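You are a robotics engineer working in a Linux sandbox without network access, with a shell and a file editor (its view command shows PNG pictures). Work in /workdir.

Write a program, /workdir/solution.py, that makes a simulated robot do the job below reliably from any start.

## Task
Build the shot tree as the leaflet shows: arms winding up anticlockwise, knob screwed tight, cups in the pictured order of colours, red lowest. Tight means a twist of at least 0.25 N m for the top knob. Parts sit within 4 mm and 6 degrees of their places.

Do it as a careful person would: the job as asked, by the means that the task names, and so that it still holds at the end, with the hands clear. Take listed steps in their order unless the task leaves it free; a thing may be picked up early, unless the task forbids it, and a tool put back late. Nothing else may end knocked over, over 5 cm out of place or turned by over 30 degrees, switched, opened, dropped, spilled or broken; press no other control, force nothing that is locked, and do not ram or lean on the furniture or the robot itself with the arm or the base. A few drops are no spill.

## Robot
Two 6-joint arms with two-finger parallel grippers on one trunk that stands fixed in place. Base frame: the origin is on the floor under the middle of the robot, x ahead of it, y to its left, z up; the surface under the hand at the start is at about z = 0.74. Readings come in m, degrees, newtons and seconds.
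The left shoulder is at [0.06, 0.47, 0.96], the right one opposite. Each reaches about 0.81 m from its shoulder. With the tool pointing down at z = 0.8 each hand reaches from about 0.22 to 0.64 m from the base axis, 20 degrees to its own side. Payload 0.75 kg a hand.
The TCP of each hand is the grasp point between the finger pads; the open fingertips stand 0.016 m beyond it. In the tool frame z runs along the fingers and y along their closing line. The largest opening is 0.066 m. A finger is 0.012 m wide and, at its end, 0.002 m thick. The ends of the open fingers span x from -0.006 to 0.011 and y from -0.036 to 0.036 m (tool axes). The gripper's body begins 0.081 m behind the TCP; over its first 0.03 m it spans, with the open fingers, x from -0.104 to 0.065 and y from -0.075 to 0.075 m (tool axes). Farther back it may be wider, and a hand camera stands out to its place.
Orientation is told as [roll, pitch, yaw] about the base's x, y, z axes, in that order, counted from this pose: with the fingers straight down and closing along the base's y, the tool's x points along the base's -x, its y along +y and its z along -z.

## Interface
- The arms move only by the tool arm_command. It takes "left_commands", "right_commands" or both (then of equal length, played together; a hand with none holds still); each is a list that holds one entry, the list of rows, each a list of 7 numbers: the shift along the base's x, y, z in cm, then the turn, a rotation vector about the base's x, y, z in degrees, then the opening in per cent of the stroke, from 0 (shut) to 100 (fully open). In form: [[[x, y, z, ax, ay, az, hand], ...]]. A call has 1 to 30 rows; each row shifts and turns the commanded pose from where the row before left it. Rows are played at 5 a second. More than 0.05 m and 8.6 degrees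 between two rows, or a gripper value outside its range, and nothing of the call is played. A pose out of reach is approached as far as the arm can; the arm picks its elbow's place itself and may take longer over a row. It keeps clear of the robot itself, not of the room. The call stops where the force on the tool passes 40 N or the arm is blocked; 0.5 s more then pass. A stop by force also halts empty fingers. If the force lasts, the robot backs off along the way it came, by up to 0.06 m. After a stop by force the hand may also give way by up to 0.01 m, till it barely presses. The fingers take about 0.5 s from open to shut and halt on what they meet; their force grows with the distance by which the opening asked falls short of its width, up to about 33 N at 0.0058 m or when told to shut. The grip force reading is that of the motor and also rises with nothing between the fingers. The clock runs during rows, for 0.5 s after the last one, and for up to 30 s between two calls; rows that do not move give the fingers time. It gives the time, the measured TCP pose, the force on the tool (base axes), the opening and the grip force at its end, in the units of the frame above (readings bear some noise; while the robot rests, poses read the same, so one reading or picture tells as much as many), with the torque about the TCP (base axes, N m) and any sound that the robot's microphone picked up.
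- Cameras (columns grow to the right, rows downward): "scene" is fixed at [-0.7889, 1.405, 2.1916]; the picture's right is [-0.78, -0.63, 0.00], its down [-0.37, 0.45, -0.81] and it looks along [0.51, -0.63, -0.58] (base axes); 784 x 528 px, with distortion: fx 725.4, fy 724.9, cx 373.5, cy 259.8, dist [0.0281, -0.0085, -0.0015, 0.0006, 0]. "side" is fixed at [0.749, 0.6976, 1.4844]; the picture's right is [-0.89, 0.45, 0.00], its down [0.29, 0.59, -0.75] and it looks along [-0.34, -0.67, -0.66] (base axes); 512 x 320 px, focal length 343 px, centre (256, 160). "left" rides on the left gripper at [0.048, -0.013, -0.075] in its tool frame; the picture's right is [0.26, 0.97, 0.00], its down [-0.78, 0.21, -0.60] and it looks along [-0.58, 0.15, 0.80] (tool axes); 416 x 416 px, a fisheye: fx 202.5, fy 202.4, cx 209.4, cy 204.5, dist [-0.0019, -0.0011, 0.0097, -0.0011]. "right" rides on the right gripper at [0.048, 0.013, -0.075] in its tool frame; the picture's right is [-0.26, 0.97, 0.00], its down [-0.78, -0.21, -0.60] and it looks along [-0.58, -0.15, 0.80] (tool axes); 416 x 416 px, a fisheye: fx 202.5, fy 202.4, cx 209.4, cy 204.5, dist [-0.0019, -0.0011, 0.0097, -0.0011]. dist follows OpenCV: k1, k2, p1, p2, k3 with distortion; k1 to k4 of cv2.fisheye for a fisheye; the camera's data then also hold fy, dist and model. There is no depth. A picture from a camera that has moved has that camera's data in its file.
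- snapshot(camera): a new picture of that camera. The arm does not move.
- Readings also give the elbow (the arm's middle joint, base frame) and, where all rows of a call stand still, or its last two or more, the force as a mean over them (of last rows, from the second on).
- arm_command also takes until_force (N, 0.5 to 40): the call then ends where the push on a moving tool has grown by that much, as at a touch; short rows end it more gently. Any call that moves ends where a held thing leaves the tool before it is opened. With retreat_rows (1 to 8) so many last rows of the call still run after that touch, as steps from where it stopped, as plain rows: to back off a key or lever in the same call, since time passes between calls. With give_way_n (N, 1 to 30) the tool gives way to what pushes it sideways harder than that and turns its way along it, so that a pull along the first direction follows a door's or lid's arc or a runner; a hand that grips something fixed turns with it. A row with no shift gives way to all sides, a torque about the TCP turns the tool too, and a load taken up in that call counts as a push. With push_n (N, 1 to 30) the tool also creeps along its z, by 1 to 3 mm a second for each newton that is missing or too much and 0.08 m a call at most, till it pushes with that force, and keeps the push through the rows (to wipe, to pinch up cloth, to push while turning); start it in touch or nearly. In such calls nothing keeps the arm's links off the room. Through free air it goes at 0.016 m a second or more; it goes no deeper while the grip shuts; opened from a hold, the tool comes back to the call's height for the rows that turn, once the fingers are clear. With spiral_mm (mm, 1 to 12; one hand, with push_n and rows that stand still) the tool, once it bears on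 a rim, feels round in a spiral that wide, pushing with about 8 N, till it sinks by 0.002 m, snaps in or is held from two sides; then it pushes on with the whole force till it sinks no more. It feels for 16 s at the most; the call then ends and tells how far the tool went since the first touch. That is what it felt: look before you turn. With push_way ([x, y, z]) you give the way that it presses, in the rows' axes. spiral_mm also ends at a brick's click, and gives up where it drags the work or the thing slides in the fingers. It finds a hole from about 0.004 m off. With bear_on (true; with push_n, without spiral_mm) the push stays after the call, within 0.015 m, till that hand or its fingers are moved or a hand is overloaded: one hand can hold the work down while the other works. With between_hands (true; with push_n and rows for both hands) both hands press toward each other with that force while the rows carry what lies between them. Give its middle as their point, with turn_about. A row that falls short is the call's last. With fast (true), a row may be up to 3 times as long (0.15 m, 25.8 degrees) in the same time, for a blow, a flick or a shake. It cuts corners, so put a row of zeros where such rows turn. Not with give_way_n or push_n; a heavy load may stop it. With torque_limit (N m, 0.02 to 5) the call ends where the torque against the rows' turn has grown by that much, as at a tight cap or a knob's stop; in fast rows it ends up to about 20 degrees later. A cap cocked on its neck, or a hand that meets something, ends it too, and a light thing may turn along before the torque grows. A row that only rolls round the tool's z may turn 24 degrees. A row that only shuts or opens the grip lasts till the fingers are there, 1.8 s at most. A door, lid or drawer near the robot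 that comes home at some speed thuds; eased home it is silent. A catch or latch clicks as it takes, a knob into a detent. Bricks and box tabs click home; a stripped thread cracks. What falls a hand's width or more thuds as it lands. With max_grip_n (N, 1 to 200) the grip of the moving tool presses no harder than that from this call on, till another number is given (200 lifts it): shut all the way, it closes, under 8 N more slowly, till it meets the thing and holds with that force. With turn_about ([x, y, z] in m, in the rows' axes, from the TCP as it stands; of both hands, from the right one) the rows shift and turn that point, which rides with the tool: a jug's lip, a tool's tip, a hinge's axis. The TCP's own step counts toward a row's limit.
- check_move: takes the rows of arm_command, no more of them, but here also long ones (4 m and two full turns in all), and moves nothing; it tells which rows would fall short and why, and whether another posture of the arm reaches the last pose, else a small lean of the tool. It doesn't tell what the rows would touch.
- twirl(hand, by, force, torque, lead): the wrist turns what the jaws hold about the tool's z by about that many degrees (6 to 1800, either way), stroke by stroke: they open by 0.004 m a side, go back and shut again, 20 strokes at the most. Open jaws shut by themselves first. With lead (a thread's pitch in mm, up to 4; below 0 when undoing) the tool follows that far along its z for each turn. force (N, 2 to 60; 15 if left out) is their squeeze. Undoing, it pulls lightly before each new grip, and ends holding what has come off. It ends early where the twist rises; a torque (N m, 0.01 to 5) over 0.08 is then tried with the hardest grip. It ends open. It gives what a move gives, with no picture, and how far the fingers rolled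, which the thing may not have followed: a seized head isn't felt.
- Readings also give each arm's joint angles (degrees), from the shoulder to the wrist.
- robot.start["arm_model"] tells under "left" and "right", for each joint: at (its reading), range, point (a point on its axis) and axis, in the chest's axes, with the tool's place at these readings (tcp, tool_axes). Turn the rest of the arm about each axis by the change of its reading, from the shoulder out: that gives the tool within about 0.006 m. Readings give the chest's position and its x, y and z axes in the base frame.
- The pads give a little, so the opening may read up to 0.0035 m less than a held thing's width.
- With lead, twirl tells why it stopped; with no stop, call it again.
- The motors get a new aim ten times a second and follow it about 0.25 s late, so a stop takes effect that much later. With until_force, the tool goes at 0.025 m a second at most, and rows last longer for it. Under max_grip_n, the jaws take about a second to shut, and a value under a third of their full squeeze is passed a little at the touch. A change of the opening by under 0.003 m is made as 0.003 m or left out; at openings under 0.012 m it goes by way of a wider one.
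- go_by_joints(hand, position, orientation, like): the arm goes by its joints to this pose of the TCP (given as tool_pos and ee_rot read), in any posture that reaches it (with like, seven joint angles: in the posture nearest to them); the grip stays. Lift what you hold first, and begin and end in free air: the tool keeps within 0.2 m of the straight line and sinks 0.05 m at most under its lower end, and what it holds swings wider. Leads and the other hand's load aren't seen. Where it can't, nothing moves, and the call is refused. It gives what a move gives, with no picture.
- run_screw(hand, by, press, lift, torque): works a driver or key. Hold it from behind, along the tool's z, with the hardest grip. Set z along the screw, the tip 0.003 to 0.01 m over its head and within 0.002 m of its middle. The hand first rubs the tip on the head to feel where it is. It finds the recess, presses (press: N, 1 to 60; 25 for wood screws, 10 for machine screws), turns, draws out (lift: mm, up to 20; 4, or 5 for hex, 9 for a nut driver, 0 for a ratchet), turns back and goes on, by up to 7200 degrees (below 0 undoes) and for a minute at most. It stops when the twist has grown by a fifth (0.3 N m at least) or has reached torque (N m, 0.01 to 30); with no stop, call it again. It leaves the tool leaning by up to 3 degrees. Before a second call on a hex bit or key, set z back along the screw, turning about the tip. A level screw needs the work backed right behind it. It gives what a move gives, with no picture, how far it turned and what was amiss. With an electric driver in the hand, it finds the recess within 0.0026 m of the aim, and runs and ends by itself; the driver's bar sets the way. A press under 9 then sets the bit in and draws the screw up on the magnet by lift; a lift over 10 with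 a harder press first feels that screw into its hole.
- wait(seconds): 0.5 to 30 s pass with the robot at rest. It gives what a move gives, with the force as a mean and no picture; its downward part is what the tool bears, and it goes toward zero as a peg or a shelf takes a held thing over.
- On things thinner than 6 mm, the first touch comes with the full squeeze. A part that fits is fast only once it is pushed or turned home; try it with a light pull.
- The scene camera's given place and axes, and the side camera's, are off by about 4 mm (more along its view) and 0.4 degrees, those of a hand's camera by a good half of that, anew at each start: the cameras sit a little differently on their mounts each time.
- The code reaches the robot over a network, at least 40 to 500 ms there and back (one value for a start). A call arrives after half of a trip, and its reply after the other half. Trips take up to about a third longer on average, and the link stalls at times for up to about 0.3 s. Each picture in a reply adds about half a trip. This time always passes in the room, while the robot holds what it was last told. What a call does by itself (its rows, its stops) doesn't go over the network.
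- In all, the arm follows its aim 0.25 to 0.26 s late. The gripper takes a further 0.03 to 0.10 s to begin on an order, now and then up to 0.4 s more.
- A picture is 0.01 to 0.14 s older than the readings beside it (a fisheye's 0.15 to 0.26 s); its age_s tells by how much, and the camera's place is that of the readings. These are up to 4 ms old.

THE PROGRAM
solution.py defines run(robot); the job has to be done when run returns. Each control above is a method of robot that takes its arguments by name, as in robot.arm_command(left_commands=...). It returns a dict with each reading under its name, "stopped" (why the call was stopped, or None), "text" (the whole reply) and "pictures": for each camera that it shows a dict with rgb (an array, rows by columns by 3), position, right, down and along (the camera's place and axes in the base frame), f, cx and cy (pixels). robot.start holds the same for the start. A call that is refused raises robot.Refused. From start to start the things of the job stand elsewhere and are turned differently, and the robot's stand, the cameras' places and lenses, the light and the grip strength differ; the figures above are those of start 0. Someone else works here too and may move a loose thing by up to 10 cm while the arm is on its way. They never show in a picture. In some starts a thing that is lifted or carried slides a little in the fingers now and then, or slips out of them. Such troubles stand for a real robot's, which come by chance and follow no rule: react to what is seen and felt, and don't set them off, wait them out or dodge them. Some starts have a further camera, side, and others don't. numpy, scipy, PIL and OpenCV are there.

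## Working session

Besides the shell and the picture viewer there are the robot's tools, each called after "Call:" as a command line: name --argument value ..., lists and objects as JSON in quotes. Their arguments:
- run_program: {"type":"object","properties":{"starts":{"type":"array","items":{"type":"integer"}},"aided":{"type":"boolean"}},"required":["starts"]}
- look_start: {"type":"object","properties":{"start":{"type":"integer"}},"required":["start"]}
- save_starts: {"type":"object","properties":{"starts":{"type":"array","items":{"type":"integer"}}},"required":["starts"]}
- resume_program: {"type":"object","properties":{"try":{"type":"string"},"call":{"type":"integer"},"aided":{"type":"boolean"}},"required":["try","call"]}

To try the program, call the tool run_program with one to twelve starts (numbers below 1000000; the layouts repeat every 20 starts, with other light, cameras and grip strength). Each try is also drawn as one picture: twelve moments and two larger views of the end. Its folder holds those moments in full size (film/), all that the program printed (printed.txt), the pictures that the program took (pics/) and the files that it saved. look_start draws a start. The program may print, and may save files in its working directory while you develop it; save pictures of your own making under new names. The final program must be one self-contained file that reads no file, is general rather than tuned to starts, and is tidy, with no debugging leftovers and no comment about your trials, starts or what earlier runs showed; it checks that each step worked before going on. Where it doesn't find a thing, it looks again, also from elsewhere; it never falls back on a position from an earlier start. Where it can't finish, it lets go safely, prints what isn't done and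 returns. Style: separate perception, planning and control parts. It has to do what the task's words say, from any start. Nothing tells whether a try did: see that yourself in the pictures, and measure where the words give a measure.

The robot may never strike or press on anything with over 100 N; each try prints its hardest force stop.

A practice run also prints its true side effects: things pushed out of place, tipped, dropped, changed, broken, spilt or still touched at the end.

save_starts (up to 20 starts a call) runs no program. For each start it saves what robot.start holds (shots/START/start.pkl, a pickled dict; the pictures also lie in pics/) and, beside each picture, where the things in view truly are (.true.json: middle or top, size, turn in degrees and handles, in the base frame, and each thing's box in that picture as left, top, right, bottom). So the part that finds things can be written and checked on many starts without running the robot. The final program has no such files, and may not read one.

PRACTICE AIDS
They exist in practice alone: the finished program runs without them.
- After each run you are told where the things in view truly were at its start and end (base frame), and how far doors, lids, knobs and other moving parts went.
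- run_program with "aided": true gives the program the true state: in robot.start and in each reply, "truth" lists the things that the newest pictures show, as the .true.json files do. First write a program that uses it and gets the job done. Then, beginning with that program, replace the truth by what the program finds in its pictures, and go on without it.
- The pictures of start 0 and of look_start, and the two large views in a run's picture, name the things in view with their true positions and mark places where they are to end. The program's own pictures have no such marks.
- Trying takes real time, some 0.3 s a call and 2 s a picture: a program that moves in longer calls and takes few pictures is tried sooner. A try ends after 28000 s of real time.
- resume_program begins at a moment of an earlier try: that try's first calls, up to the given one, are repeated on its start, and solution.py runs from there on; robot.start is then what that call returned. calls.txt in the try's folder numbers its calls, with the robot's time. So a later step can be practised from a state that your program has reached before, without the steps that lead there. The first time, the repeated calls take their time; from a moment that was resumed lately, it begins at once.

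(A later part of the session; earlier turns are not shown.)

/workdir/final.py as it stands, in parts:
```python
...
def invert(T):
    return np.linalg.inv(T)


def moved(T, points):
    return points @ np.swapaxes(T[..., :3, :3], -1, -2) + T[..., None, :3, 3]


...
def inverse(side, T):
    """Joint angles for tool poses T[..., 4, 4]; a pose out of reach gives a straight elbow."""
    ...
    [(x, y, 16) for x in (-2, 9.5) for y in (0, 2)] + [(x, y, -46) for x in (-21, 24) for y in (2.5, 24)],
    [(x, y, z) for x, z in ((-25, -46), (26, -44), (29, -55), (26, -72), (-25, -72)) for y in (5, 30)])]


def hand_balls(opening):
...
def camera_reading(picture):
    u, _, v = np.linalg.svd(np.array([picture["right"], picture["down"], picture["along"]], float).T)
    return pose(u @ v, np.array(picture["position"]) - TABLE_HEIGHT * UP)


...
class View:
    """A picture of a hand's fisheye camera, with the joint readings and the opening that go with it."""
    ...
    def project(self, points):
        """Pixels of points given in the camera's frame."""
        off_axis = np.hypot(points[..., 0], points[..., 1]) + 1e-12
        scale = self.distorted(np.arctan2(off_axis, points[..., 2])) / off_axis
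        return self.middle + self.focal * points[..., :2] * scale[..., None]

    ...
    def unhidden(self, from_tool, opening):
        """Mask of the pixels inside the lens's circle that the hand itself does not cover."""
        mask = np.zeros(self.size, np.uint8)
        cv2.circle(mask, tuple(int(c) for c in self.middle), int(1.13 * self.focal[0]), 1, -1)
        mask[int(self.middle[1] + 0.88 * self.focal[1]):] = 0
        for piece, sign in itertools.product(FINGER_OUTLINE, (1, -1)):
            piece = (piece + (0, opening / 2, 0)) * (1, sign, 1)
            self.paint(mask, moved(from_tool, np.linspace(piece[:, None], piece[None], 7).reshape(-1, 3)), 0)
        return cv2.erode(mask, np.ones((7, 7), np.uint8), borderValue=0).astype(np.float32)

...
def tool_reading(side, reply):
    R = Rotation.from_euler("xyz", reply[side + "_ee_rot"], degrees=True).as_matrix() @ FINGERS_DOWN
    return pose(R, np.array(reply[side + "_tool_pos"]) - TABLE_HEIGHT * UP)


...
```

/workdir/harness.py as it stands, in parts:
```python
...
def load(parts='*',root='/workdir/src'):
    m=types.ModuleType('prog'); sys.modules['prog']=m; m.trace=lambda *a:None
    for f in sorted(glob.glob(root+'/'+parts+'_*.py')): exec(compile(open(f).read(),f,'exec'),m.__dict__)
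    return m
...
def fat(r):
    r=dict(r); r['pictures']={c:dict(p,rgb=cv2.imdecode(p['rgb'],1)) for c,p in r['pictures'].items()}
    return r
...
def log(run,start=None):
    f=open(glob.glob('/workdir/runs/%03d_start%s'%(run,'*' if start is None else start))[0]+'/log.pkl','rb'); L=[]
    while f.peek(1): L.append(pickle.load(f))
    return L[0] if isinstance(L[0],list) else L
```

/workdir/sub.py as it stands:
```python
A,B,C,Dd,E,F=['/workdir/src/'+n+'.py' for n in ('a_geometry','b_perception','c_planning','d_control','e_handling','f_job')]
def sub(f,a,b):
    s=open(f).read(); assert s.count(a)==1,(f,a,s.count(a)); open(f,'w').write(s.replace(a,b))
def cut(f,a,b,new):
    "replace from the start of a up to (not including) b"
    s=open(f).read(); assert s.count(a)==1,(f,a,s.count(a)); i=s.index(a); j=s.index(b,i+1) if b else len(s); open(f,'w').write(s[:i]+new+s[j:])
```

```bash
cd /workdir; cat src/d_control.py src/e_handling.py
```

```text
# ======================================================================================================
# Control
# ======================================================================================================

JOINT_SAG = np.array([0, 2.3, 1.3, 7, 7, 0]) * DEG  # per metre of gravity lever
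JOINT_FRICTION = np.array([0.16, 0.5, 0.4, 0.16, 0.27, 0.25]) * DEG
LOADED_FRICTION = np.array([0, 1.15, 0, 0, 0, 0]) * DEG  # per metre of gravity lever
ROW_SHIFT, ROW_TURN, ROWS_PER_CALL = 0.049, 8.5 * DEG, 30


def tool_reading(side, reply):
    R = Rotation.from_euler("xyz", reply[side + "_ee_rot"], degrees=True).as_matrix() @ FINGERS_DOWN
    return pose(R, np.array(reply[side + "_tool_pos"]) - TABLE_HEIGHT * UP)


def last_ways(start, path):
    """For each row of a path, the way in which each joint has last moved."""
    ways, last = [np.zeros(6)], start
    for q in path:
        moving = np.abs(q - last) > 0.04 * DEG
        ways.append(np.where(moving, np.sign(q - last), ways[-1]))
        last = np.where(moving, q, last)
    return np.array(ways[1:])


class Limb:
    """One robot arm. It follows paths of joint readings and makes up for the joints' sag and friction."""

    def __init__(self, robot, side):
        self.robot, self.side = robot, side
        self.take(robot.start)
        self.command = self.q - self.sag(self.q)
        self.opening = STROKE
        self.miss = 0.0  # how far from its aim the tool came to rest

    def take(self, reply):
        self.q = inverse(self.side, tool_reading(self.side, reply))
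        self.width = reply[self.side + "_grip_width"]
        trace("force", self, np.array(reply[self.side + "_ft_force"]))
        self.torque = np.array(reply[self.side + "_ft_torque"])
        self.stopped = reply.get("stopped")

    def twist(self):
        """Torque about an upright axis, as the last joint feels it, which the arm's friction spoils least."""
        axis = forward(self.side, self.q)[2][:3, 2]
        return self.torque @ axis / axis[2]

    def sag(self, q):
        return JOINT_SAG * gravity_levers(self.side, q)

    def play(self, commands, openings=None, **options):
        """Sends one row for each joint command, or several where the step is too long for one."""
        openings = np.broadcast_to(self.opening if openings is None else openings, len(commands))
        poses = forward(self.side, np.vstack([self.command, commands]))[2]
        rows = []
        for before, after, opening in zip(poses, poses[1:], openings):
            shift = after[:3, 3] - before[:3, 3]
            turn = Rotation.from_matrix(after[:3, :3] @ before[:3, :3].T).as_rotvec()
            n = int(max(np.linalg.norm(shift) / ROW_SHIFT, np.linalg.norm(turn) / ROW_TURN)) + 1
            rows += [np.r_[shift * 100 / n, turn / DEG / n, 100 * min(opening / STROKE, 1)].tolist()] * n
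        self.command, self.opening = commands[-1], float(openings[-1])
        for first in range(0, len(rows), ROWS_PER_CALL):
            call = {self.side + "_commands": [rows[first:first + ROWS_PER_CALL]]}
            self.take(self.robot.arm_command(**call, **options))
            if self.stopped:
                self.command = self.q - self.sag(self.q)
                break

    def follow(self, path, openings=None, touching=False, ways=None, **options):
        """Goes through joint readings, one a row, and comes to rest at the last."""
        levers = gravity_levers(self.side, path)
        plain = path - JOINT_SAG * levers
        ways = last_ways(self.q, path) if ways is None else ways
        commands = plain + ways * (JOINT_FRICTION + LOADED_FRICTION * np.abs(levers))
        if openings is not None:
            openings = np.pad(np.broadcast_to(openings, len(path)), (0, 2), mode="edge")
        self.play(np.vstack([commands, commands[-1], plain[-1]]), openings, **options)
        self.miss = apart(*forward(self.side, np.array([self.q, path[-1]]))[2])[0]
        if not touching and not self.stopped:  # a long miss is no error of the model to be made up for
            self.command = self.command + 0.004 / max(self.miss, 0.008) * (self.q - path[-1])

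    def travel(self, waypoints, opening=None):
        """Goes straight in joint space from one waypoint to the next, easing in and out of each."""
        path, ways, start = [], [], self.q
        for end in waypoints:
            tools = forward(self.side, np.linspace(start, end, 9))[2]
            length = np.linalg.norm(np.diff(tools[:, :3, 3], axis=0), axis=1).sum()
            rows = int(max(length / 0.03, np.abs(end - start).max() / (6 * DEG))) + 2
            path.append(start + np.outer(eased(rows), end - start))
            # A joint that barely moves is shaken free of its friction by the others.
            ways += [np.clip((end - start) / (2.5 * DEG), -1, 1)] * rows
            start = end
        self.follow(np.vstack(path), opening, ways=np.array(ways))

    def grip(self, opening, squeeze=None):
        options = {} if squeeze is None else {"max_grip_n": squeeze}
        self.play(np.array([self.command] * 2), opening, **options)


# ======================================================================================================
# Handling: looking, picking and placing, each checked by sight
# ======================================================================================================

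HELD_UP = 0.013  # a hand that ends this far from its aim has met something
SQUEEZE = {"arm": 200, "cup": 9, "knob": 200}  # N; 200 is the hardest grip
JUST_GRASPED = spread((1.2, 0.8, 1.2), (1.5, 2.5, 2))  # in the tool's frame


class Hands:
    """Both robot arms with their cameras, working on the map."""

    def __init__(self, robot):
        self.robot = robot
        self.limbs = {side: Limb(robot, side) for side in SIDES}
        self.world = Map({side: invert(tool_reading(side, robot.start)) @ camera_reading(robot.start["pictures"][side])
                          for side in SIDES})
        self.planner = Planner(self.world)
        self.active = "right"  # the other arm is parked
        self.gripped = 0.0  # the width of what its hand has taken

    def held(self, side):
        return next((body for body in self.world.bodies if body.holder == side), None)

    def load(self, side):
        """Balls in the tool's frame that cover the part in a hand, or None."""
        body = self.held(side)
        return body and np.c_[moved(body.local, balls_of(body.shape)[:, :3]), balls_of(body.shape)[:, 3]]

    def picture(self, side):
        limb, picture = self.limbs[side], self.robot.snapshot(camera=side)["pictures"][side]
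        return View(side, picture, self.world.mounts[side], limb.q, limb.width)

    def look(self, side):
        """Corrects the map by a new picture; loose parts that are gone from their places count as lost."""
        view = self.picture(side)
        for body in self.world.observe(view):
            body.lost = body in self.world.loose() or body.shape is CUP and body.holder not in SIDES
        trace("look", view)
        return view

    def check_tree(self):
        """Makes sure that the last picture showed the tree where the map has it."""
        tree = self.world.bodies[0]
        parts = [body for body in self.world.bodies if tree in (body, body.holder)]
        if 2 * sum(part.missed for part in parts) > sum(part.seen for part in parts):
            tree.lost = True
            raise Trouble("the tree is not where it was")

    def arrived(self, side):
        """Notes the end of a move, and makes sure that it was not stopped and that the hand has not lost its part."""
        limb, body = self.limbs[side], self.held(side)
        self.world.move(side, limb.q)
        if body:
            self.world.loosen(body, spread(0.15, 0.25))
            if limb.width < 0.4 * self.gripped:
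                body.holder, body.local, body.lost = None, flat_pose(*self.world.pose(body)[:2, 3]), True
                raise Trouble(f"the {body.name} slipped out of the {side} hand")
        if limb.stopped:
            raise Trouble(f"the {side} arm was stopped: {limb.stopped}")

    def travel(self, side, q, opening=None):
        """Goes to a posture by a free way, once the other arm is parked."""
        if side != self.active:
            self.travel(self.active, mirrored(self.active, PARK))
            self.active = side
        limb, room = self.limbs[side], self.planner.room(side, [self.held(side)])
        limb.travel(room.route(limb.q, q, max(limb.width, opening or 0), self.load(side)), opening)
        self.arrived(side)
        trace("travel", side, limb.q - q)

    def trace_path(self, side, tools, **options):
        """Follows tool poses, one a row."""
        limb = self.limbs[side]
        path = self.world.readings(side, tools)
        if np.abs(np.diff(np.vstack([limb.q, path]), axis=0)).max() > 40 * DEG:
            raise Trouble(f"the {side} wrist cannot follow")
        limb.follow(path, **options)
        self.arrived(side)
        trace("path", side, tools[-1])

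    def glide(self, side, T, pace=0.012, turn_pace=4 * DEG, **options):
        """Takes the tool straight to a pose."""
        start = self.world.tool(side)
        distance, angle = apart(start, T)
        self.trace_path(side, between(start, T, eased(int(max(distance / pace, angle / turn_pace)) + 1)), **options)

    def tool_for(self, body, T):
        return T @ invert(body.local)

    def align(self, side, aim, tolerance, tries=4):
        """Looks and corrects until the tool is at aim(). tolerance: level distance, height and angle."""
        for left in range(tries, -1, -1):
            if self.limbs[side].miss > HELD_UP:
                raise Trouble(f"the {side} hand is held up")
            self.look(side)
            now, wanted = self.world.tool(side), aim()
            off = moved(now, PINCH[None])[0] - moved(wanted, PINCH[None])[0]
            error = np.array([np.hypot(*off[:2]), abs(off[2]), apart(now, wanted)[1]])
            trace("align", error)
            if (error < tolerance).all() or not left:
                return (error / tolerance).max()
            self.glide(side, wanted)

    def rise(self, side, height=LIFT):
        self.glide(side, raised(self.world.tool(side), height))

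    def rise_if_free(self, side, height=LIFT):
        """Rises by a height, or less if the hand or its part would come up against the tree or a standing part."""
        tools = raised(self.world.tool(side), np.linspace(0, height, 12))
        room = self.planner.room(side, [self.held(side), *(body for body in self.world.bodies if body.awry())])
        gaps = room.gaps(self.world.readings(side, tools), self.limbs[side].width, self.load(side))[0]
        closing_in = gaps[1:] < min(gaps[0] - 0.004, CLOSE_MARGIN)
        self.glide(side, tools[np.argmax(np.r_[closing_in, True])])

    def reach(self, body, side, grasp, lift=LIFT, place=None):
        """Brings the open fingers round a part, or round the pose place() that the part is near to."""
        world = self.world
        trace("step", "reach", body.name, side, grasp)

        def aim():
            if body.lost:
                raise Trouble(f"the {body.name} is not where it was")
            return (place() if place else world.pose(body)) @ grasp["tool"]

        planned = aim()
        self.travel(side, world.readings(side, raised(planned, lift)), opening_for(grasp["width"]))
        self.look(side)
        if body.holder is None:
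            body.lost |= not body.seen
        else:
            self.check_tree()
        shift = apart(planned, aim())[0]
        room = self.planner.room(side, [body])
        if shift > 0.015 or shift > 0.003 and np.isinf(room.rate(aim()[None], self.limbs[side].width, lift)[0]):
            raise Trouble(f"the {body.name} has shifted")
        self.glide(side, aim())
        if self.align(side, aim, (0.0015, 0.002, 3 * DEG), 3) > 2.5:
            raise Trouble(f"cannot get the fingers round the {body.name}")

    def pick(self, body, side, grasp):
        world, limb = self.world, self.limbs[side]
        self.reach(body, side, grasp)
        limb.grip(0, SQUEEZE[body.shape.name])
        trace("grip", limb.width, grasp["width"])
        self.gripped = grasp["width"]
        if abs(limb.width + 0.001 - self.gripped) > 0.005:
            body.lost = True
            raise Trouble(f"missed the {body.name}")
        local = invert(world.tool(side)) @ world.pose(body)
        local[1, 3] -= moved(local @ grasp["tool"], PINCH[None])[0, 1]
        to_part = adjoint(invert(pose(p=-PINCH) @ local))
        world.put(body, local, to_part @ JUST_GRASPED @ to_part.T, side)
        self.rise_if_free(side)

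    def look_at_load(self, side):
        view, body = self.look(side), self.held(side)
        if not body.seen:
            find_in_hand(self.world, view, body)

    def carry(self, body, side, T):
        """Takes a held part to a pose in free air, and sees how it lies in the hand before and after."""
        self.look_at_load(side)
        q = self.world.readings(side, self.tool_for(body, T))
        if not ((q > JOINT_MIN - 3 * DEG) & (q < JOINT_MAX + 3 * DEG)).all():
            raise Trouble(f"the {body.name} has slid too far in the fingers")
        self.travel(side, q)
        self.look_at_load(side)

    def carry_to_tree(self, body, side, T):
        self.carry(body, side, T)
        self.check_tree()
        if not body.seen:
            raise Trouble(f"cannot make out the {body.name} in the hand")

    def set_down(self, body, side, tool):
        """Lowers a held part onto something. A cup then slides up in the fingers, which shows in their opening."""
        width = self.limbs[side].width
        self.glide(side, tool, pace=0.003, touching=True)
        if body.shape is CUP:
            slid = (width - self.limbs[side].width) / 2 * CUP_HEIGHT / (CUP_RIM - CUP_FOOT)
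            body.local = body.local @ flat_pose(0, 0, 0, slid)
            self.world.loosen(body, spread(1 + 0.2 * abs(slid) / MM, 1.5))

    def let_go(self, body, side, local, doubt, holder=None):
        limb = self.limbs[side]
        limb.grip(opening_for(limb.width))
        self.world.move(side, limb.q)
        self.world.put(body, local, doubt, holder)

    def put_down(self, body, side, T):
        """Sets a held part on the table."""
        trace("step", "put down", body.name, side, T[:3, 3])
        self.carry(body, side, raised(T, LIFT))
        self.glide(side, self.tool_for(body, raised(T, 0.004)))
        self.look(side)
        self.set_down(body, side, self.tool_for(body, raised(T, -0.001)))
        at, upright = self.world.pose(body), tilt_of(T) < 3 * DEG
        self.let_go(body, side, flat_pose(*at[:2, 3], yaw_of(at)) if upright else at, ON_TABLE)
        body.lost = not upright  # it has yet to be seen how it settles
        self.rise(side)
        self.look(side)
        body.lost |= not body.seen

    def shift(self, body, leg):
        self.pick(body, leg.side, leg.grasp)
        self.put_down(body, leg.side, leg.pose)
        self.find_lost()

    def bring(self, body, grasps, goal):
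        """Gets a part into a hand that can take it to a goal, by way of the table if need be. Gives that move."""
        for stops in range(3):
            move = self.planner.direct(body, grasps, goal)
            if move.cost > EASY * (1 + stops):
                leg = self.planner.relay(body, grasps, goal)
                trace("step", "relay", move.cost, leg.cost)
                if leg.cost + 2 < move.cost:
                    self.shift(body, leg)
                    continue
            if move.side:
                self.pick(body, move.side, move.grasp)
                return move
            break
        raise Trouble(f"no way to take the {body.name} to its place")

    def view_from_above(self, point, distance, steepness, count):
        """Yields views of a point from different directions, with the arm at work if it can."""
        taken = []
        for side in sorted(SIDES, key=lambda s: s != self.active):
            for q, azimuth in zip(*self.planner.viewpoints(side, point, distance, steepness)):
                if len(taken) < count and all(abs(wrap(azimuth - other)) > 50 * DEG for other in taken):
                    taken.append(azimuth)
                    self.travel(side, q, STROKE)
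                    yield self.look(side)

    def look_around(self, point):
        """Yields views, first of the table near a point and then of all of it."""
        yield from self.view_from_above(point, 0.3, 65 * DEG, 3)
        for side in sorted(SIDES, key=lambda s: s != self.active):
            for q in SURVEY:
                self.travel(side, mirrored(side, q), STROKE)
                yield self.look(side)

    def search(self, body):
        """Finds a lost part, and looks at it from close by unless it is plain how it lies."""
        trace("step", "search", body.name)
        views = []
        for view in self.look_around(self.world.pose(body)[:3, 3]):
            views.append(view)
            if len(views) > 1 and (quality := find_again(self.world, views[-3:], body)):
                break
        else:
            raise Trouble(f"cannot find the {body.name}")
        self.planner.extent.include(body)
        if body.awry() or body.holder is None and quality < 0.92:
            views = views[-1:] + list(self.view_from_above(body.centre(), 0.16, 55 * DEG, 3))
            body.lost = True
            if not find_again(self.world, views[-3:], body):
                raise Trouble(f"cannot make out how the {body.name} lies")

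    def find_lost(self):
        """Searches for the parts other than the tree that count as lost."""
        for body in self.world.bodies[1:]:
            if body.lost:
                self.search(body)

    def free_hands(self):
        """After trouble: puts down what a hand still holds and lifts the hand clear."""
        side = self.active
        limb, body = self.limbs[side], self.held(side)
        if body is None and limb.opening == 0:
            limb.grip(opening_for(max(limb.width, 0.035)))
        self.world.move(side, limb.q)
        if limb.miss > HELD_UP or self.planner.room(side).clearance(limb.q[None], limb.width)[0] < 0.015:
            self.rise_if_free(side, 0.04)
        if body:
            self.look_at_load(side)
            move = self.planner.rescue(body, {side: np.array([(invert(body.local), limb.width, 0)], Grasp)})
            if move.side is None:
                raise Trouble(f"nowhere to put the {body.name} down")
            self.put_down(body, side, move.pose)

    def withdraw(self):
        """Leaves both hands empty and parked, as far as that can be done."""
        limb = self.limbs[self.active]
        for _ in range(3):
            try:
                self.free_hands()
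                return self.travel(self.active, mirrored(self.active, PARK))
            except (Trouble, self.robot.Refused) as trouble:
                print("While withdrawing:", trouble)
        limb.grip(opening_for(limb.width))
```

```bash
cd /workdir; cat src/f_job.py
```

```text
# ======================================================================================================
# The job
# ======================================================================================================

OVER_STUD = STUD_TOP + 0.022
HIGHEST_HANGING = 0.135  # an arm that sticks higher up is pushed down to here by the next one
ON_STUD, KNOB_HOME = 0.2093, FIRST_SEAT + 8 * RING_HEIGHT  # the knob's bottom at both ends of the thread
# Heights of a part's bottom where it meets the top, is pushed to and counts as on; the turn that it is given there.
Entry = namedtuple("Entry", "top aim past turn")
ONTO_POST = Entry(POST_TOP, POST_SHOULDER - 0.006, POST_SHOULDER - 0.0025, 0.0)
ONTO_STUD = Entry(STUD_TOP, ON_STUD - 0.001, STUD_TOP - 0.002, 55 * DEG)
SEATED, CLAMPED = spread((0.25, 0.25, 0.5), (0.6, 1.5, 2)), spread(0.25, (0.15, 0.15, 1))
TIGHT = 0.55  # N m as read, which leaves room for the joints' friction over the 0.25 N m that are asked for
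# A weaker grip slips over the knurl before that; each ridge is a new try with all the twist that it can give.
LEAST_SLIP, SLIPPING_TURN = 0.32, 0.75 * TURN
LAST_STRETCH = 0.002
MOST_STEPS, MOST_TRIES = 70, 8


class Job:
    def __init__(self, robot):
        self.hands = Hands(robot)
        self.world, self.planner = self.hands.world, self.hands.planner
        self.tree = self.knob = None
        self.arms, self.cups, self.stack = [], [], []
        self.tight = False
        self.cleared = Counter()

    def on_post(self, height, yaw=0.0):
        return self.world.pose(self.tree) @ flat_pose(0, 0, yaw, height)

    def in_tree(self, body):
        return invert(self.world.pose(self.tree)) @ self.world.pose(body)

    def jolted(self, shift, turn):
        """The tree has been touched, so it and its arms may have moved by some mm and degrees."""
        self.world.loosen(self.tree, spread((shift, shift, 0), (0, 0, turn)))
        for arm in self.stack if not self.tight else ():
            self.world.loosen(arm, spread((0, 0, shift / 4), turn))

    # ---- Getting to know the robot and the table ----

    def survey(self):
        hands, world = self.hands, self.world
        for side, limb in hands.limbs.items():
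            start = forward(side, limb.q)[2]
            up = inverse(side, raised(start, max(0.31 - start[2, 3], 0)))
            limb.travel([up] if side == "right" else [up, mirrored(side, PARK)])
        views = []
        for side, limb in hands.limbs.items():
            for q in SURVEY:
                limb.travel([mirrored(side, q)])
                views.append(hands.picture(side))
            if side == "right":
                limb.travel([PARK])
        hands.active = "left"
        calibrate_roughly(world, views)
        rough = world.doubt.copy()
        find_parts(world, views)
        for view in views:
            world.observe(view)
        self.tree, self.knob = world.bodies[0], world.bodies[-1]
        self.arms = [body for body in world.bodies if body.shape is ARM]
        self.cups = sorted((b for b in world.bodies if b.shape is CUP), key=lambda b: COLOUR_ORDER.index(b.colour))
        for body in world.bodies:
            self.planner.extent.include(body)
        world.move("right", hands.limbs["right"].q)
        if self.tree.lost:
            raise Trouble("cannot find the base with the post")
        close = self.sight_post()
        world.doubt = rough
        for body in world.bodies:
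            if not body.lost:
                world.put(body, flat_pose(*body.local[:2, 3], yaw_of(body.local)), ON_TABLE)
        for view in views + close:
            world.observe(view)
        for side, limb in hands.limbs.items():
            world.move(side, limb.q)
        hands.find_lost()
        turn = flat_pose(0, 0, self.planner.tree_turn(self.tree, self.cups))
        world.put(self.tree, self.tree.local @ turn, spread((1, 1, 0.1), (0.05, 0.05, 0.7)))
        trace("step", "tree", self.tree.local[:2, 3] * 1000, yaw_of(self.tree.local) / DEG)

    def sight_post(self):
        """Looks at the post from close by until it is plain how its facets are turned. Gives these views."""
        views = []
        for distance, steepness in ((0.13, 45), (0.12, 60), (0.14, 30)):
            for view in self.hands.view_from_above(self.on_post(0.185)[:3, 3], distance, steepness * DEG, 3):
                views.append(view)
                yaw = post_yaw(views, self.tree)
                if yaw is not None and len(views) > 1:
                    self.tree.local = flat_pose(*self.tree.local[:2, 3], yaw)
                    return views
        raise Trouble("cannot make out the post's facets")

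    def find_tree(self):
        hands = self.hands
        views = list(hands.view_from_above(self.on_post(0.1)[:3, 3], 0.3, 65 * DEG, 3))
        if not find_tree(self.world, views):
            raise Trouble("cannot find the tree")
        if all(arm.hanging for arm in self.stack):
            self.sight_post()
            self.world.put(self.tree, self.tree.local, spread((2, 2, 0.1), (0.05, 0.05, 1)))
        hands.look(hands.active)
        trace("step", "tree now", self.tree.local[:2, 3] * 1000, yaw_of(self.tree.local) / DEG)

    def recover(self):
        """Empties the hands, finds what is lost and sets fallen parts upright, the uppermost first."""
        self.hands.free_hands()
        if self.tree.lost:
            self.find_tree()
        self.hands.find_lost()
        for _ in range(3):
            for body in sorted(self.world.loose(), key=lambda b: -b.centre()[2]):
                if body.awry():
                    self.uncover(body)
                    self.clear_away(body)

    def task_for(self, body):
        """The grasps with which a part can be set in its place, and that place."""
        if body.shape is ARM:
            level = len(self.stack)
            lowest = max(seat(level)[2, 3], 0.165)
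            return THREADING_GRASPS, Goal(self.on_post(lowest, level * FACET)[None], OVER_STUD - lowest)
        if body.shape is KNOB:
            return SCREWING_GRASPS, Goal(all_round(self.on_post(ON_STUD)), KNOB_LIFT, clockwise(ONTO_STUD.turn))
        level = self.cups.index(body)
        arm = self.stack[level].local if level < len(self.stack) else seat(level)
        return GRASPS["cup"], Goal(all_round(self.on_post(0) @ arm @ IN_DISH), CUP_LIFT)

    def remoteness(self, body):
        """Level distance from the post's axis to a part."""
        balls = balls_of(body.shape)
        return (np.linalg.norm(moved(self.in_tree(body), balls[:, :3])[:, :2], axis=1) - balls[:, 3]).min()

    def roofed(self, body, level):
        """Whether the arm of a level would be in the way of lifting a part."""
        balls = balls_of(body.shape)
        points = moved(raised(self.in_tree(body), np.linspace(0, LIFT + 0.02, 8)), balls[:, :3])
        return (Drums([(ARM, seat(level))]).distance(points) - balls[:, 3]).min() < 0.008

    def clear_away(self, body):
        """Takes a part, if a hand can, to a place on the table where it is out of the way and easy to get at."""
        self.cleared[body] += not body.awry()
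        leg = self.planner.rescue(body) if body.awry() else self.planner.relay(body, *self.task_for(body))
        trace("step", "clear away", body.name, body.awry(), leg.cost, leg.side and tilt_of(leg.pose) / DEG)
        if leg.side:
            self.hands.shift(body, leg)

    def uncover(self, body):
        for blocker in self.planner.blockers(body):
            if self.cleared[blocker] < 3:
                self.clear_away(blocker)

    def make_room(self):
        """Clears away the parts that the tree would grow into or shut in."""
        for body in self.world.loose():
            too_near = body.shape is not ARM and self.remoteness(body) < CROWN
            if self.cleared[body] < 3 and (too_near or self.planner.shut_in(body)):
                self.uncover(body)
                self.clear_away(body)

    def fetch(self, body):
        self.uncover(body)
        return self.hands.bring(body, *self.task_for(body))

    def slip_on(self, body, side, yaw, entry):
        """Works a held part down over the post or the stud, with a wobble that grows from try to try."""
        hands = self.hands
        trace("step", "thread", len(self.stack))

        def aim(height, off=np.eye(4)):
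            return hands.tool_for(body, self.on_post(height, yaw) @ off)

        hands.carry_to_tree(body, side, self.on_post(OVER_STUD, yaw))
        for attempt in range(6):
            hands.glide(side, aim(entry.top + 0.003), pace=0.008)
            hands.align(side, lambda: aim(entry.top + 0.003), (0.0008, 0.0025, 0.8 * DEG))
            hands.check_tree()
            turns = entry.turn * eased(4 + 2 * attempt + int(entry.turn / (4.5 * DEG)))
            steps = [(height, 0) for height in np.linspace(entry.top, entry.aim, 6)] + [(entry.aim, t) for t in turns]
            sizes = np.sin(np.linspace(0, np.pi, len(steps))) * attempt
            hands.trace_path(side, np.array([
                aim(height, flat_pose(0.5 * MM * size * np.cos(1.3 * k), 0.5 * MM * size * np.sin(1.3 * k),
                                      0.7 * DEG * size * np.sin(0.9 * k) - turn))
                for k, ((height, turn), size) in enumerate(zip(steps, sizes))]), touching=True)
            self.jolted(0.2, 0.2)
            hands.look(side)
            trace("step", "threaded?", attempt, to_twist(invert(flat_pose(0, 0, yaw)) @ self.in_tree(body)) / np.r_[[MM] * 3, [DEG] * 3])
            if self.in_tree(body)[2, 3] < entry.past:
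                return
            hands.rise(side, 0.01)
        hands.rise(side, 0.03)
        raise Trouble(f"the {body.name} does not go on")

    # ---- Arms ----

    def mount_arm(self):
        """Puts the next arm on the post."""
        def effort(arm):
            direct, access = self.planner.direct(arm, *self.task_for(arm)), self.planner.access(arm)
            urgency = 4 * self.roofed(arm, level) - 8 * min(self.remoteness(arm), 0.25)
            return min(direct.cost, 4 + access.cost) - urgency

        self.make_room()
        level = len(self.stack)
        arm = min((arm for arm in self.arms if arm not in self.stack), key=effort)
        for other in self.world.loose():
            if other is not arm and self.cleared[other] < 3 and self.roofed(other, level):
                self.clear_away(other)
        side = self.fetch(arm).side
        self.slip_on(arm, side, level * FACET, ONTO_POST)
        self.lower(arm, side, level)
        if not arm.hanging:
            for below in range(level + 1):
                self.straighten(below)

    def lower(self, arm, side, level):
        """Guides a threaded arm down as far as the hand can follow; from there it slides or later arms push it."""
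        hands, limb = self.hands, self.hands.limbs[side]
        home = seat(level)[2, 3]

        def aim(height):
            return hands.tool_for(arm, raised(self.on_post(0, level * FACET), height))

        heights = np.linspace(ONTO_POST.aim - 0.005, home - 0.001, 40)
        q = self.world.readings(side, aim(heights))
        self.stack.append(arm)
        gaps = self.planner.room(side, self.stack).clearance(q, opening_for(limb.width))
        free = within_limits(q) & (gaps > 0.003)
        lowest = heights[max(np.argmin(np.r_[free, False]) - 1, 0)]
        press, near_enough = (0.0015, 0.003) if free.all() else (0, 0.012)
        height, gained = self.in_tree(arm)[2, 3], 0.0
        try:
            for stage in range(1, 8):  # a stage is long only if the one before went well
                if tilt_of(self.in_tree(arm)) > 2.5 * DEG:
                    hands.glide(side, aim(height), touching=True)  # a cocked ring would jam
                goal = max(height - 0.016 - 3 * max(gained, 0), lowest - press * stage)
                hands.glide(side, aim(goal), pace=0.006, touching=True)
                hands.look(side)
                gained, height = height - self.in_tree(arm)[2, 3], self.in_tree(arm)[2, 3]
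                trace("step", "seat", height - home, height - goal, tilt_of(self.in_tree(arm)) / DEG)
                if height < lowest + near_enough:
                    break
        finally:
            hands.let_go(arm, side, seat(level), SEATED, self.tree)
            arm.hanging = left = min(height, max(home + 0.01, HIGHEST_HANGING)) - home
            for below in self.stack:
                below.hanging = min(below.hanging, left) if left > 0.003 else 0.0
        hands.rise(side, OVER_STUD - height)
        self.jolted(0.4, 0.6)
        trace("step", "released at", height, left)

    def straighten(self, level):
        """Takes a seated arm to the middle of its play on the post, by shutting the fingers round its dish."""
        hands, arm = self.hands, self.stack[level]
        off = yaw_of(invert(seat(level)) @ arm.local)
        trace("step", "straight?", level, off / DEG, np.sqrt(self.world.doubt[arm.slot, arm.slot][5, 5]) / DEG)
        if abs(off) < 1.5 * DEG:
            return

        def place():
            return self.on_post(0) @ seat(level)

        cost, side, grasp, _ = self.planner.direct(arm, STRAIGHTENING_GRASPS, Goal(place()[None], CUP_LIFT), False)
        if cost > 4:
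            return
        hands.reach(arm, side, grasp, CUP_LIFT, place)
        hands.limbs[side].grip(0, 4)
        hands.let_go(arm, side, seat(level), SEATED, self.tree)
        for above in self.stack[level + 1:]:
            above.local = flat_pose(0, 0, -off) @ above.local
            self.world.loosen(above, spread(0, (0, 0, 2)))
        hands.rise(side, CUP_LIFT)
        self.jolted(0.3, 0.3)
        hands.look(side)
        trace("step", "straightened", np.array([yaw_of(invert(seat(k)) @ a.local) / DEG for k, a in enumerate(self.stack)]))

    # ---- Knob ----

    def start_knob(self):
        """Sets the knob over the stud. Let go of there, it sinks onto the start of the thread."""
        hands, knob = self.hands, self.knob
        self.tight = False
        _, side, _, planned = self.fetch(knob)
        self.slip_on(knob, side, yaw_of(invert(self.on_post(0)) @ planned), ONTO_STUD)
        hands.let_go(knob, side, flat_pose(0, 0, 0, ON_STUD), spread((0.2, 0.2, 1), 0.3), self.tree)
        hands.rise(side, KNOB_LIFT)

    def screw_knob(self):
        """Turns the knob down in strokes about the post until it is tight."""
        hands, knob = self.hands, self.knob
        arc, (_, side, grasp, _) = self.planner.stroke(knob)
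        trace("step", "arc", arc / DEG)
        if side is None:
            raise Trouble("no hand can turn the knob")

        def aim(turn=0.0, press=0.0):
            return self.world.pose(knob) @ flat_pose(0, 0, -turn, -THREAD_PITCH * turn / TURN - press) @ grasp["tool"]

        hands.reach(knob, side, grasp, KNOB_LIFT)
        limb, resists, tight, slipped = hands.limbs[side], False, False, 0.0
        for _ in range(int(10 * TURN / arc)):
            limb.grip(0, SQUEEZE["knob"])
            knob.lost = abs(limb.width - 2 * KNOB_RADIUS) > 0.004
            if knob.lost:
                raise Trouble("the knob is not on the stud")
            if resists or knob.local[2, 3] < KNOB_HOME + LAST_STRETCH:
                turn, twist, slips = self.tighten(side, aim, arc)
                slipped += slips * turn
                resists, tight = slips or twist > TIGHT / 2, twist > TIGHT or slipped > SLIPPING_TURN
            else:
                path = np.array([aim(turn, 0.001) for turn in arc * eased(int(arc / (5 * DEG)))])
                limb.follow(self.world.readings(side, path), touching=True, torque_limit=0.15)
                turn, resists = arc, bool(limb.stopped)
                trace("step", "stroke", limb.stopped, limb.twist(), limb.width)
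            limb.grip(opening_for(2 * KNOB_RADIUS))
            self.world.move(side, limb.q)
            knob.local[2, 3] = max(knob.local[2, 3] - THREAD_PITCH * turn / TURN, KNOB_HOME)
            self.world.loosen(knob, spread((0, 0, 0.25), 0))
            self.jolted(0.5, 0.4)
            hands.glide(side, aim(), turn_pace=7 * DEG)
            hands.align(side, aim, (0.0012, 0.002, 3 * DEG), 0 if tight else 3)
            trace("step", "knob at", knob.local[2, 3] * 1000, "tree", self.tree.local[:2, 3] * 1000, yaw_of(self.tree.local) / DEG, "top arm", to_twist(self.stack[-1].local @ invert(seat(7)))[3:] / DEG)
            if tight:
                break
        hands.rise(side, KNOB_LIFT)
        if not tight or knob.local[2, 3] > KNOB_HOME + 0.003:
            raise Trouble("the knob is not down and tight")
        self.tight = True
        for level, arm in enumerate(self.stack):  # they drooped in their play and are now pressed flat
            self.world.put(arm, flat_pose(0, 0, yaw_of(arm.local), seat(level)[2, 3]), CLAMPED, self.tree)
            arm.hanging = 0.0

    def tighten(self, side, aim, arc):
        """Turns the gripped knob in small steps. Gives the turn, the last twist and whether the fingers slipped."""
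        limb = self.hands.limbs[side]
        turn, twists, widths = 0.0, [0.0], [limb.width]
        while turn < arc and np.mean(twists[-2:]) <= TIGHT:
            turn += np.interp(twists[-1], (0.2, 0.4), (8, 3)) * DEG
            self.hands.glide(side, aim(turn, 0.004), touching=True)  # pressing down keeps the base from walking
            twists.append(limb.twist())
            widths.append(limb.width)
            if np.linalg.norm((self.world.tool(side) - aim(turn))[:2, 3]) > 0.005:
                self.jolted(4, 3)
                break
        trace("step", "twists", np.array(twists[1:]), turn / DEG, np.ptp(widths) * 1000)
        return turn, np.mean(twists[-2:]), max(twists) > LEAST_SLIP and np.ptp(widths) > 0.0006

    # ---- Cups ----

    def in_dish(self, level):
        """Pose of a level's cup, from its place in the dish."""
        return invert(self.world.pose(self.stack[level]) @ IN_DISH) @ self.world.pose(self.cups[level])

    def is_set(self, level):
        cup, off = self.cups[level], self.in_dish(level)
        return not cup.lost and np.hypot(*off[:2, 3]) < 0.0035 and abs(off[2, 3]) < 0.003 and tilt_of(off) < 5 * DEG

    def set_cup(self, level):
        hands, cup, arm = self.hands, self.cups[level], self.stack[level]
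        _, side, _, planned = self.fetch(cup)
        place = IN_DISH @ flat_pose(0, 0, yaw_of(invert(self.world.pose(arm)) @ planned))

        def aim(height):
            return hands.tool_for(cup, self.world.pose(arm) @ raised(place, height))

        over_rim = DISH_HEIGHT - DISH_FLOOR + 0.005
        hands.carry_to_tree(cup, side, self.world.pose(arm) @ raised(place, CUP_LIFT))
        for _ in range(4):
            hands.glide(side, aim(over_rim), pace=0.008)
            hands.align(side, lambda: aim(over_rim), (0.001, 0.0025, 1.5 * DEG))
            hands.set_down(cup, side, aim(-0.001))
            self.jolted(0.1, 0.1)
            hands.look(side)
            off = self.in_dish(level)
            trace("step", "cup in?", off[:3, 3] * 1000, tilt_of(off) / DEG)
            if off[2, 3] + CUP_FOOT * tilt_of(off) < 0.006:
                break
        else:
            hands.rise(side, CUP_LIFT)
            raise Trouble(f"the {cup.name} does not go into its dish")
        hands.let_go(cup, side, place, spread((1.2, 1.2, 0.7), 1), arm)
        hands.rise(side, CUP_LIFT)
        hands.look(side)
        cup.lost |= not cup.seen
        trace("step", "cup set", self.in_dish(level)[:3, 3] * 1000, tilt_of(self.in_dish(level)) / DEG)

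    # ---- The whole ----

    def to_do(self):
        """The steps that are still open, in their order, each with what it is to bring about."""
        steps = [(f"arm {level + 1} on the post", self.mount_arm) for level in range(len(self.stack), 8)]
        if self.knob.holder is not self.tree:
            steps.append(("knob on the stud", self.start_knob))
        if self.knob.holder is not self.tree or not self.tight:
            steps.append(("knob tight", self.screw_knob))
        return steps + [(f"{cup.name} in its dish", partial(self.set_cup, level)) for level, cup in enumerate(self.cups)
                        if level >= len(self.stack) or not self.is_set(level)]

    def inspect(self):
        """Looks at the whole tree once more, and gives the steps that turn out to be open."""
        list(self.hands.view_from_above(self.on_post(0.12)[:3, 3], 0.3, 55 * DEG, 2))
        trace("step", "final", np.array([yaw_of(invert(seat(k)) @ a.local) / DEG for k, a in enumerate(self.stack)]), np.array([np.hypot(*self.in_dish(k)[:2, 3]) * 1000 for k in range(8)]))
        return self.to_do()

    def build(self):
        hands, before, in_vain = self.hands, np.inf, 0
        self.survey()
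        for _ in range(MOST_STEPS):
            steps = self.to_do() or self.inspect()
            before, in_vain = len(steps), 0 if len(steps) < before else in_vain + 1
            if not steps or in_vain >= MOST_TRIES:
                break
            try:
                self.recover()
                for _, step in self.to_do()[:1]:
                    trace("step", "=====", _)
                    step()
            except Trouble as trouble:
                trace("step", "TROUBLE", trouble)
                print("Setback:", trouble)
                self.planner.shunned[hands.active].append(self.world.tool(hands.active))


def run(robot):
    job = Job(robot)
    trace("job", job)
    try:
        job.build()
    except (Trouble, robot.Refused) as trouble:
        print("Stopping:", trouble)
    job.hands.withdraw()
    undone = [name for name, _ in job.to_do()] if job.knob else ["the whole tree"]
    print("Not done: " + ", ".join(undone) if undone else "The shot tree is built.")
```

```bash
cd /workdir; cat harness.py | head -60; cat dev_main.py; cat st.py | head -40; ls runs | tail -12; ls runs/034_start703 | head; ls runs/034_start703/pics | head -5
```

```text
import pickle,sys,glob,time,traceback,types,cv2,numpy as np
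np.set_printoptions(precision=2,suppress=True,linewidth=200)
def load(parts='*',root='/workdir/src'):
    m=types.ModuleType('prog'); sys.modules['prog']=m; m.trace=lambda *a:None
    for f in sorted(glob.glob(root+'/'+parts+'_*.py')): exec(compile(open(f).read(),f,'exec'),m.__dict__)
    return m
def slim(r):
    r=dict(r); r.pop('arm_model',None)
    r['pictures']={c:dict(p,rgb=cv2.imencode('.png',p['rgb'])[1]) for c,p in (r.get('pictures') or {}).items()}
    return r
def fat(r):
    r=dict(r); r['pictures']={c:dict(p,rgb=cv2.imdecode(p['rgb'],1)) for c,p in r['pictures'].items()}
    return r
class Recorder:
    def __init__(s,robot):
        s.robot=robot; s.start=robot.start; s.Refused=robot.Refused; s.log=[]; s.file=open('log.pkl','wb'); s.keep('start',{},robot.start)
    def keep(s,name,k,r): s.log.append(0); pickle.dump((name,k,slim(r)),s.file); s.file.flush(); s.time=r.get('time_s',getattr(s,'__dict__').get('time'))
    def __getattr__(s,name):
        def call(**k):
            r=getattr(s.robot,name)(**k); s.keep(name,k,r); return r
        return call
def main(robot,f):
    rec=Recorder(robot); out=sys.stdout; sys.stdout=open('out.txt','w',buffering=1); t=time.time(); c=time.process_time()
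    try: f(rec)
    except Exception: traceback.print_exc(file=sys.stdout); print(traceback.format_exc()[-600:],file=out)
    finally:
        sys.stdout.close(); sys.stdout=out; print(''.join(l for l in open('out.txt') if l.startswith(('Setback','Stopping','Not done','The shot','While')))[-900:],end='')
        print('calls',len(rec.log),'real',round(time.time()-t),'cpu',round(time.process_time()-c))
def log(run,start=None):
    f=open(glob.glob('/workdir/runs/%03d_start%s'%(run,'*' if start is None else start))[0]+'/log.pkl','rb'); L=[]
    while f.peek(1): L.append(pickle.load(f))
    return L[0] if isinstance(L[0],list) else L
import os; os.environ['OMP_NUM_THREADS']=os.environ['OPENBLAS_NUM_THREADS']='1'
import sys; sys.path.insert(0,'/workdir')
import harness, devlog, cv2
cv2.setNumThreads(1)
P=harness.load()
def job(robot):
    P.trace=lambda kind,*a:kind=='job' and devlog.attach(P,a[0],robot)
    P.run(robot)
def run(robot): harness.main(robot,job)
"plain copies of a job's state"
import numpy as np,copy,harness
def dump(P,job):
    W=job.world; B=W.bodies; ix=lambda b:B.index(b) if isinstance(b,P.Body) else b
    return copy.deepcopy(dict(mounts=W.mounts,calibration=W.calibration,posture=W.posture,doubt=W.doubt,
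      bodies=[(b.shape.name,b.colour,ix(b.holder),b.local,b.lost,b.hanging) for b in B],stack=[ix(b) for b in job.stack],tight=job.tight,
      extent=job.planner.extent.__dict__,active=job.hands.active,limbs={s:(l.command,l.opening,l.q,l.width) for s,l in job.hands.limbs.items()}))
def world(P,S,W=None):
    S=copy.deepcopy(S); W=W or P.Map(S['mounts']); W.mounts,W.calibration,W.posture,W.doubt=S['mounts'],S['calibration'],S['posture'],S['doubt']; W.bodies[:]=[]
    for n,c,*_ in S['bodies']: W.add(getattr(P,n.upper()),c)
    for b,(_,_,h,l,lost,hang) in zip(W.bodies,S['bodies']): b.holder=W.bodies[h] if isinstance(h,int) else h; b.local,b.lost,b.hanging=l,lost,hang
    return W
def restore(P,job,S):
    W=world(P,S,job.world); job.tree,job.knob=W.bodies[0],W.bodies[-1]; job.arms=[b for b in W.bodies if b.shape is P.ARM]
    job.cups=sorted((b for b in W.bodies if b.shape is P.CUP),key=lambda b:P.COLOUR_ORDER.index(b.colour))
    job.stack=[W.bodies[i] for i in S['stack']]; job.tight=S['tight']; job.planner.extent.__dict__.update(copy.deepcopy(S['extent'])); job.hands.active=S['active']
    for s,l in job.hands.limbs.items(): l.command,l.opening,l.q,l.width=S['limbs'][s]
    job.survey=lambda:None
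def view(P,W,v):
    side,pic,q,opening,camera=v; V=P.View(side,harness.fat(dict(pictures={side:pic}))['pictures'][side],W.mounts[side],q,opening); V.camera=camera; return V
032_start512
032_start514
032_start516
033_start604
033_start607
033_start609
034_start700
034_start703
034_start706
034_start711
034_start713
034_start715
calls.txt
film
film.png
log.pkl
out.txt
ov
pics
printed.txt
solution.py
000_left.json
000_left.png
000_right.json
000_right.png
000_scene.json
```

```bash
cd /workdir; cat > z1.py <<'E'
import harness,numpy as np,cv2,sys
P=harness.load()
tiles=[]
for run,start,idx in ((34,703,[5,40,90]),(34,715,[3,30,80])):
    L=harness.log(run,start); S=harness.fat(L[0][2])
    mounts={s:P.invert(P.tool_reading(s,S))@P.camera_reading(S['pictures'][s]) for s in P.SIDES}
    snaps=[(i,l) for i,l in enumerate(L) if l[0]=='snapshot']
    for k in idx:
        i,l=snaps[k]; side=l[1]['camera']; pic=harness.fat(l[2])['pictures'][side]
        prev=[x for x in L[:i] if side+'_grip_width' in x[2]][-1][2]
        V=P.View(side,pic,mounts[side],P.inverse(side,P.tool_reading(side,prev)),prev[side+'_grip_width'])
        im=pic['rgb'][...,::-1].copy(); im=cv2.resize(im,None,fx=1.5,fy=1.5)
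        c,_=cv2.findContours(cv2.resize((V.clear>0.5).astype(np.uint8),None,fx=1.5,fy=1.5),cv2.RETR_LIST,cv2.CHAIN_APPROX_NONE)
        cv2.drawContours(im,c,-1,(0,255,0),1); tiles.append(im)
cv2.imwrite('v/a.png',np.vstack([np.hstack(tiles[:3]),np.hstack(tiles[3:])]))
E
PYTHONPATH=. python3 - <<'E'
from sub import *
sub(A,'''    [(x, y, z) for x, z in ((-25, -46), (26, -44), (29, -55), (26, -72), (-25, -72)) for y in (5, 30)])]
''','''    [(x, y, z) for x, z in ((-25, -46), (26, -44), (29, -55), (26, -72), (-25, -72)) for y in (5, 30)])]
RAIL_EDGE = MM * np.linspace((-30, -150, -63), (-30, 150, -63), 41)  # the hand's body hides all that is below it
''')
sub(B,'''        mask[int(self.middle[1] + 0.88 * self.focal[1]):] = 0
''','''        rail = self.project(moved(from_tool, RAIL_EDGE))
        cv2.fillPoly(mask, [np.vstack([rail, rail[[-1, 0]] + (0, self.size[0])]).round().astype(np.int32)], 0)
''')
E
python3 z1.py
```

```text
(no output)
```

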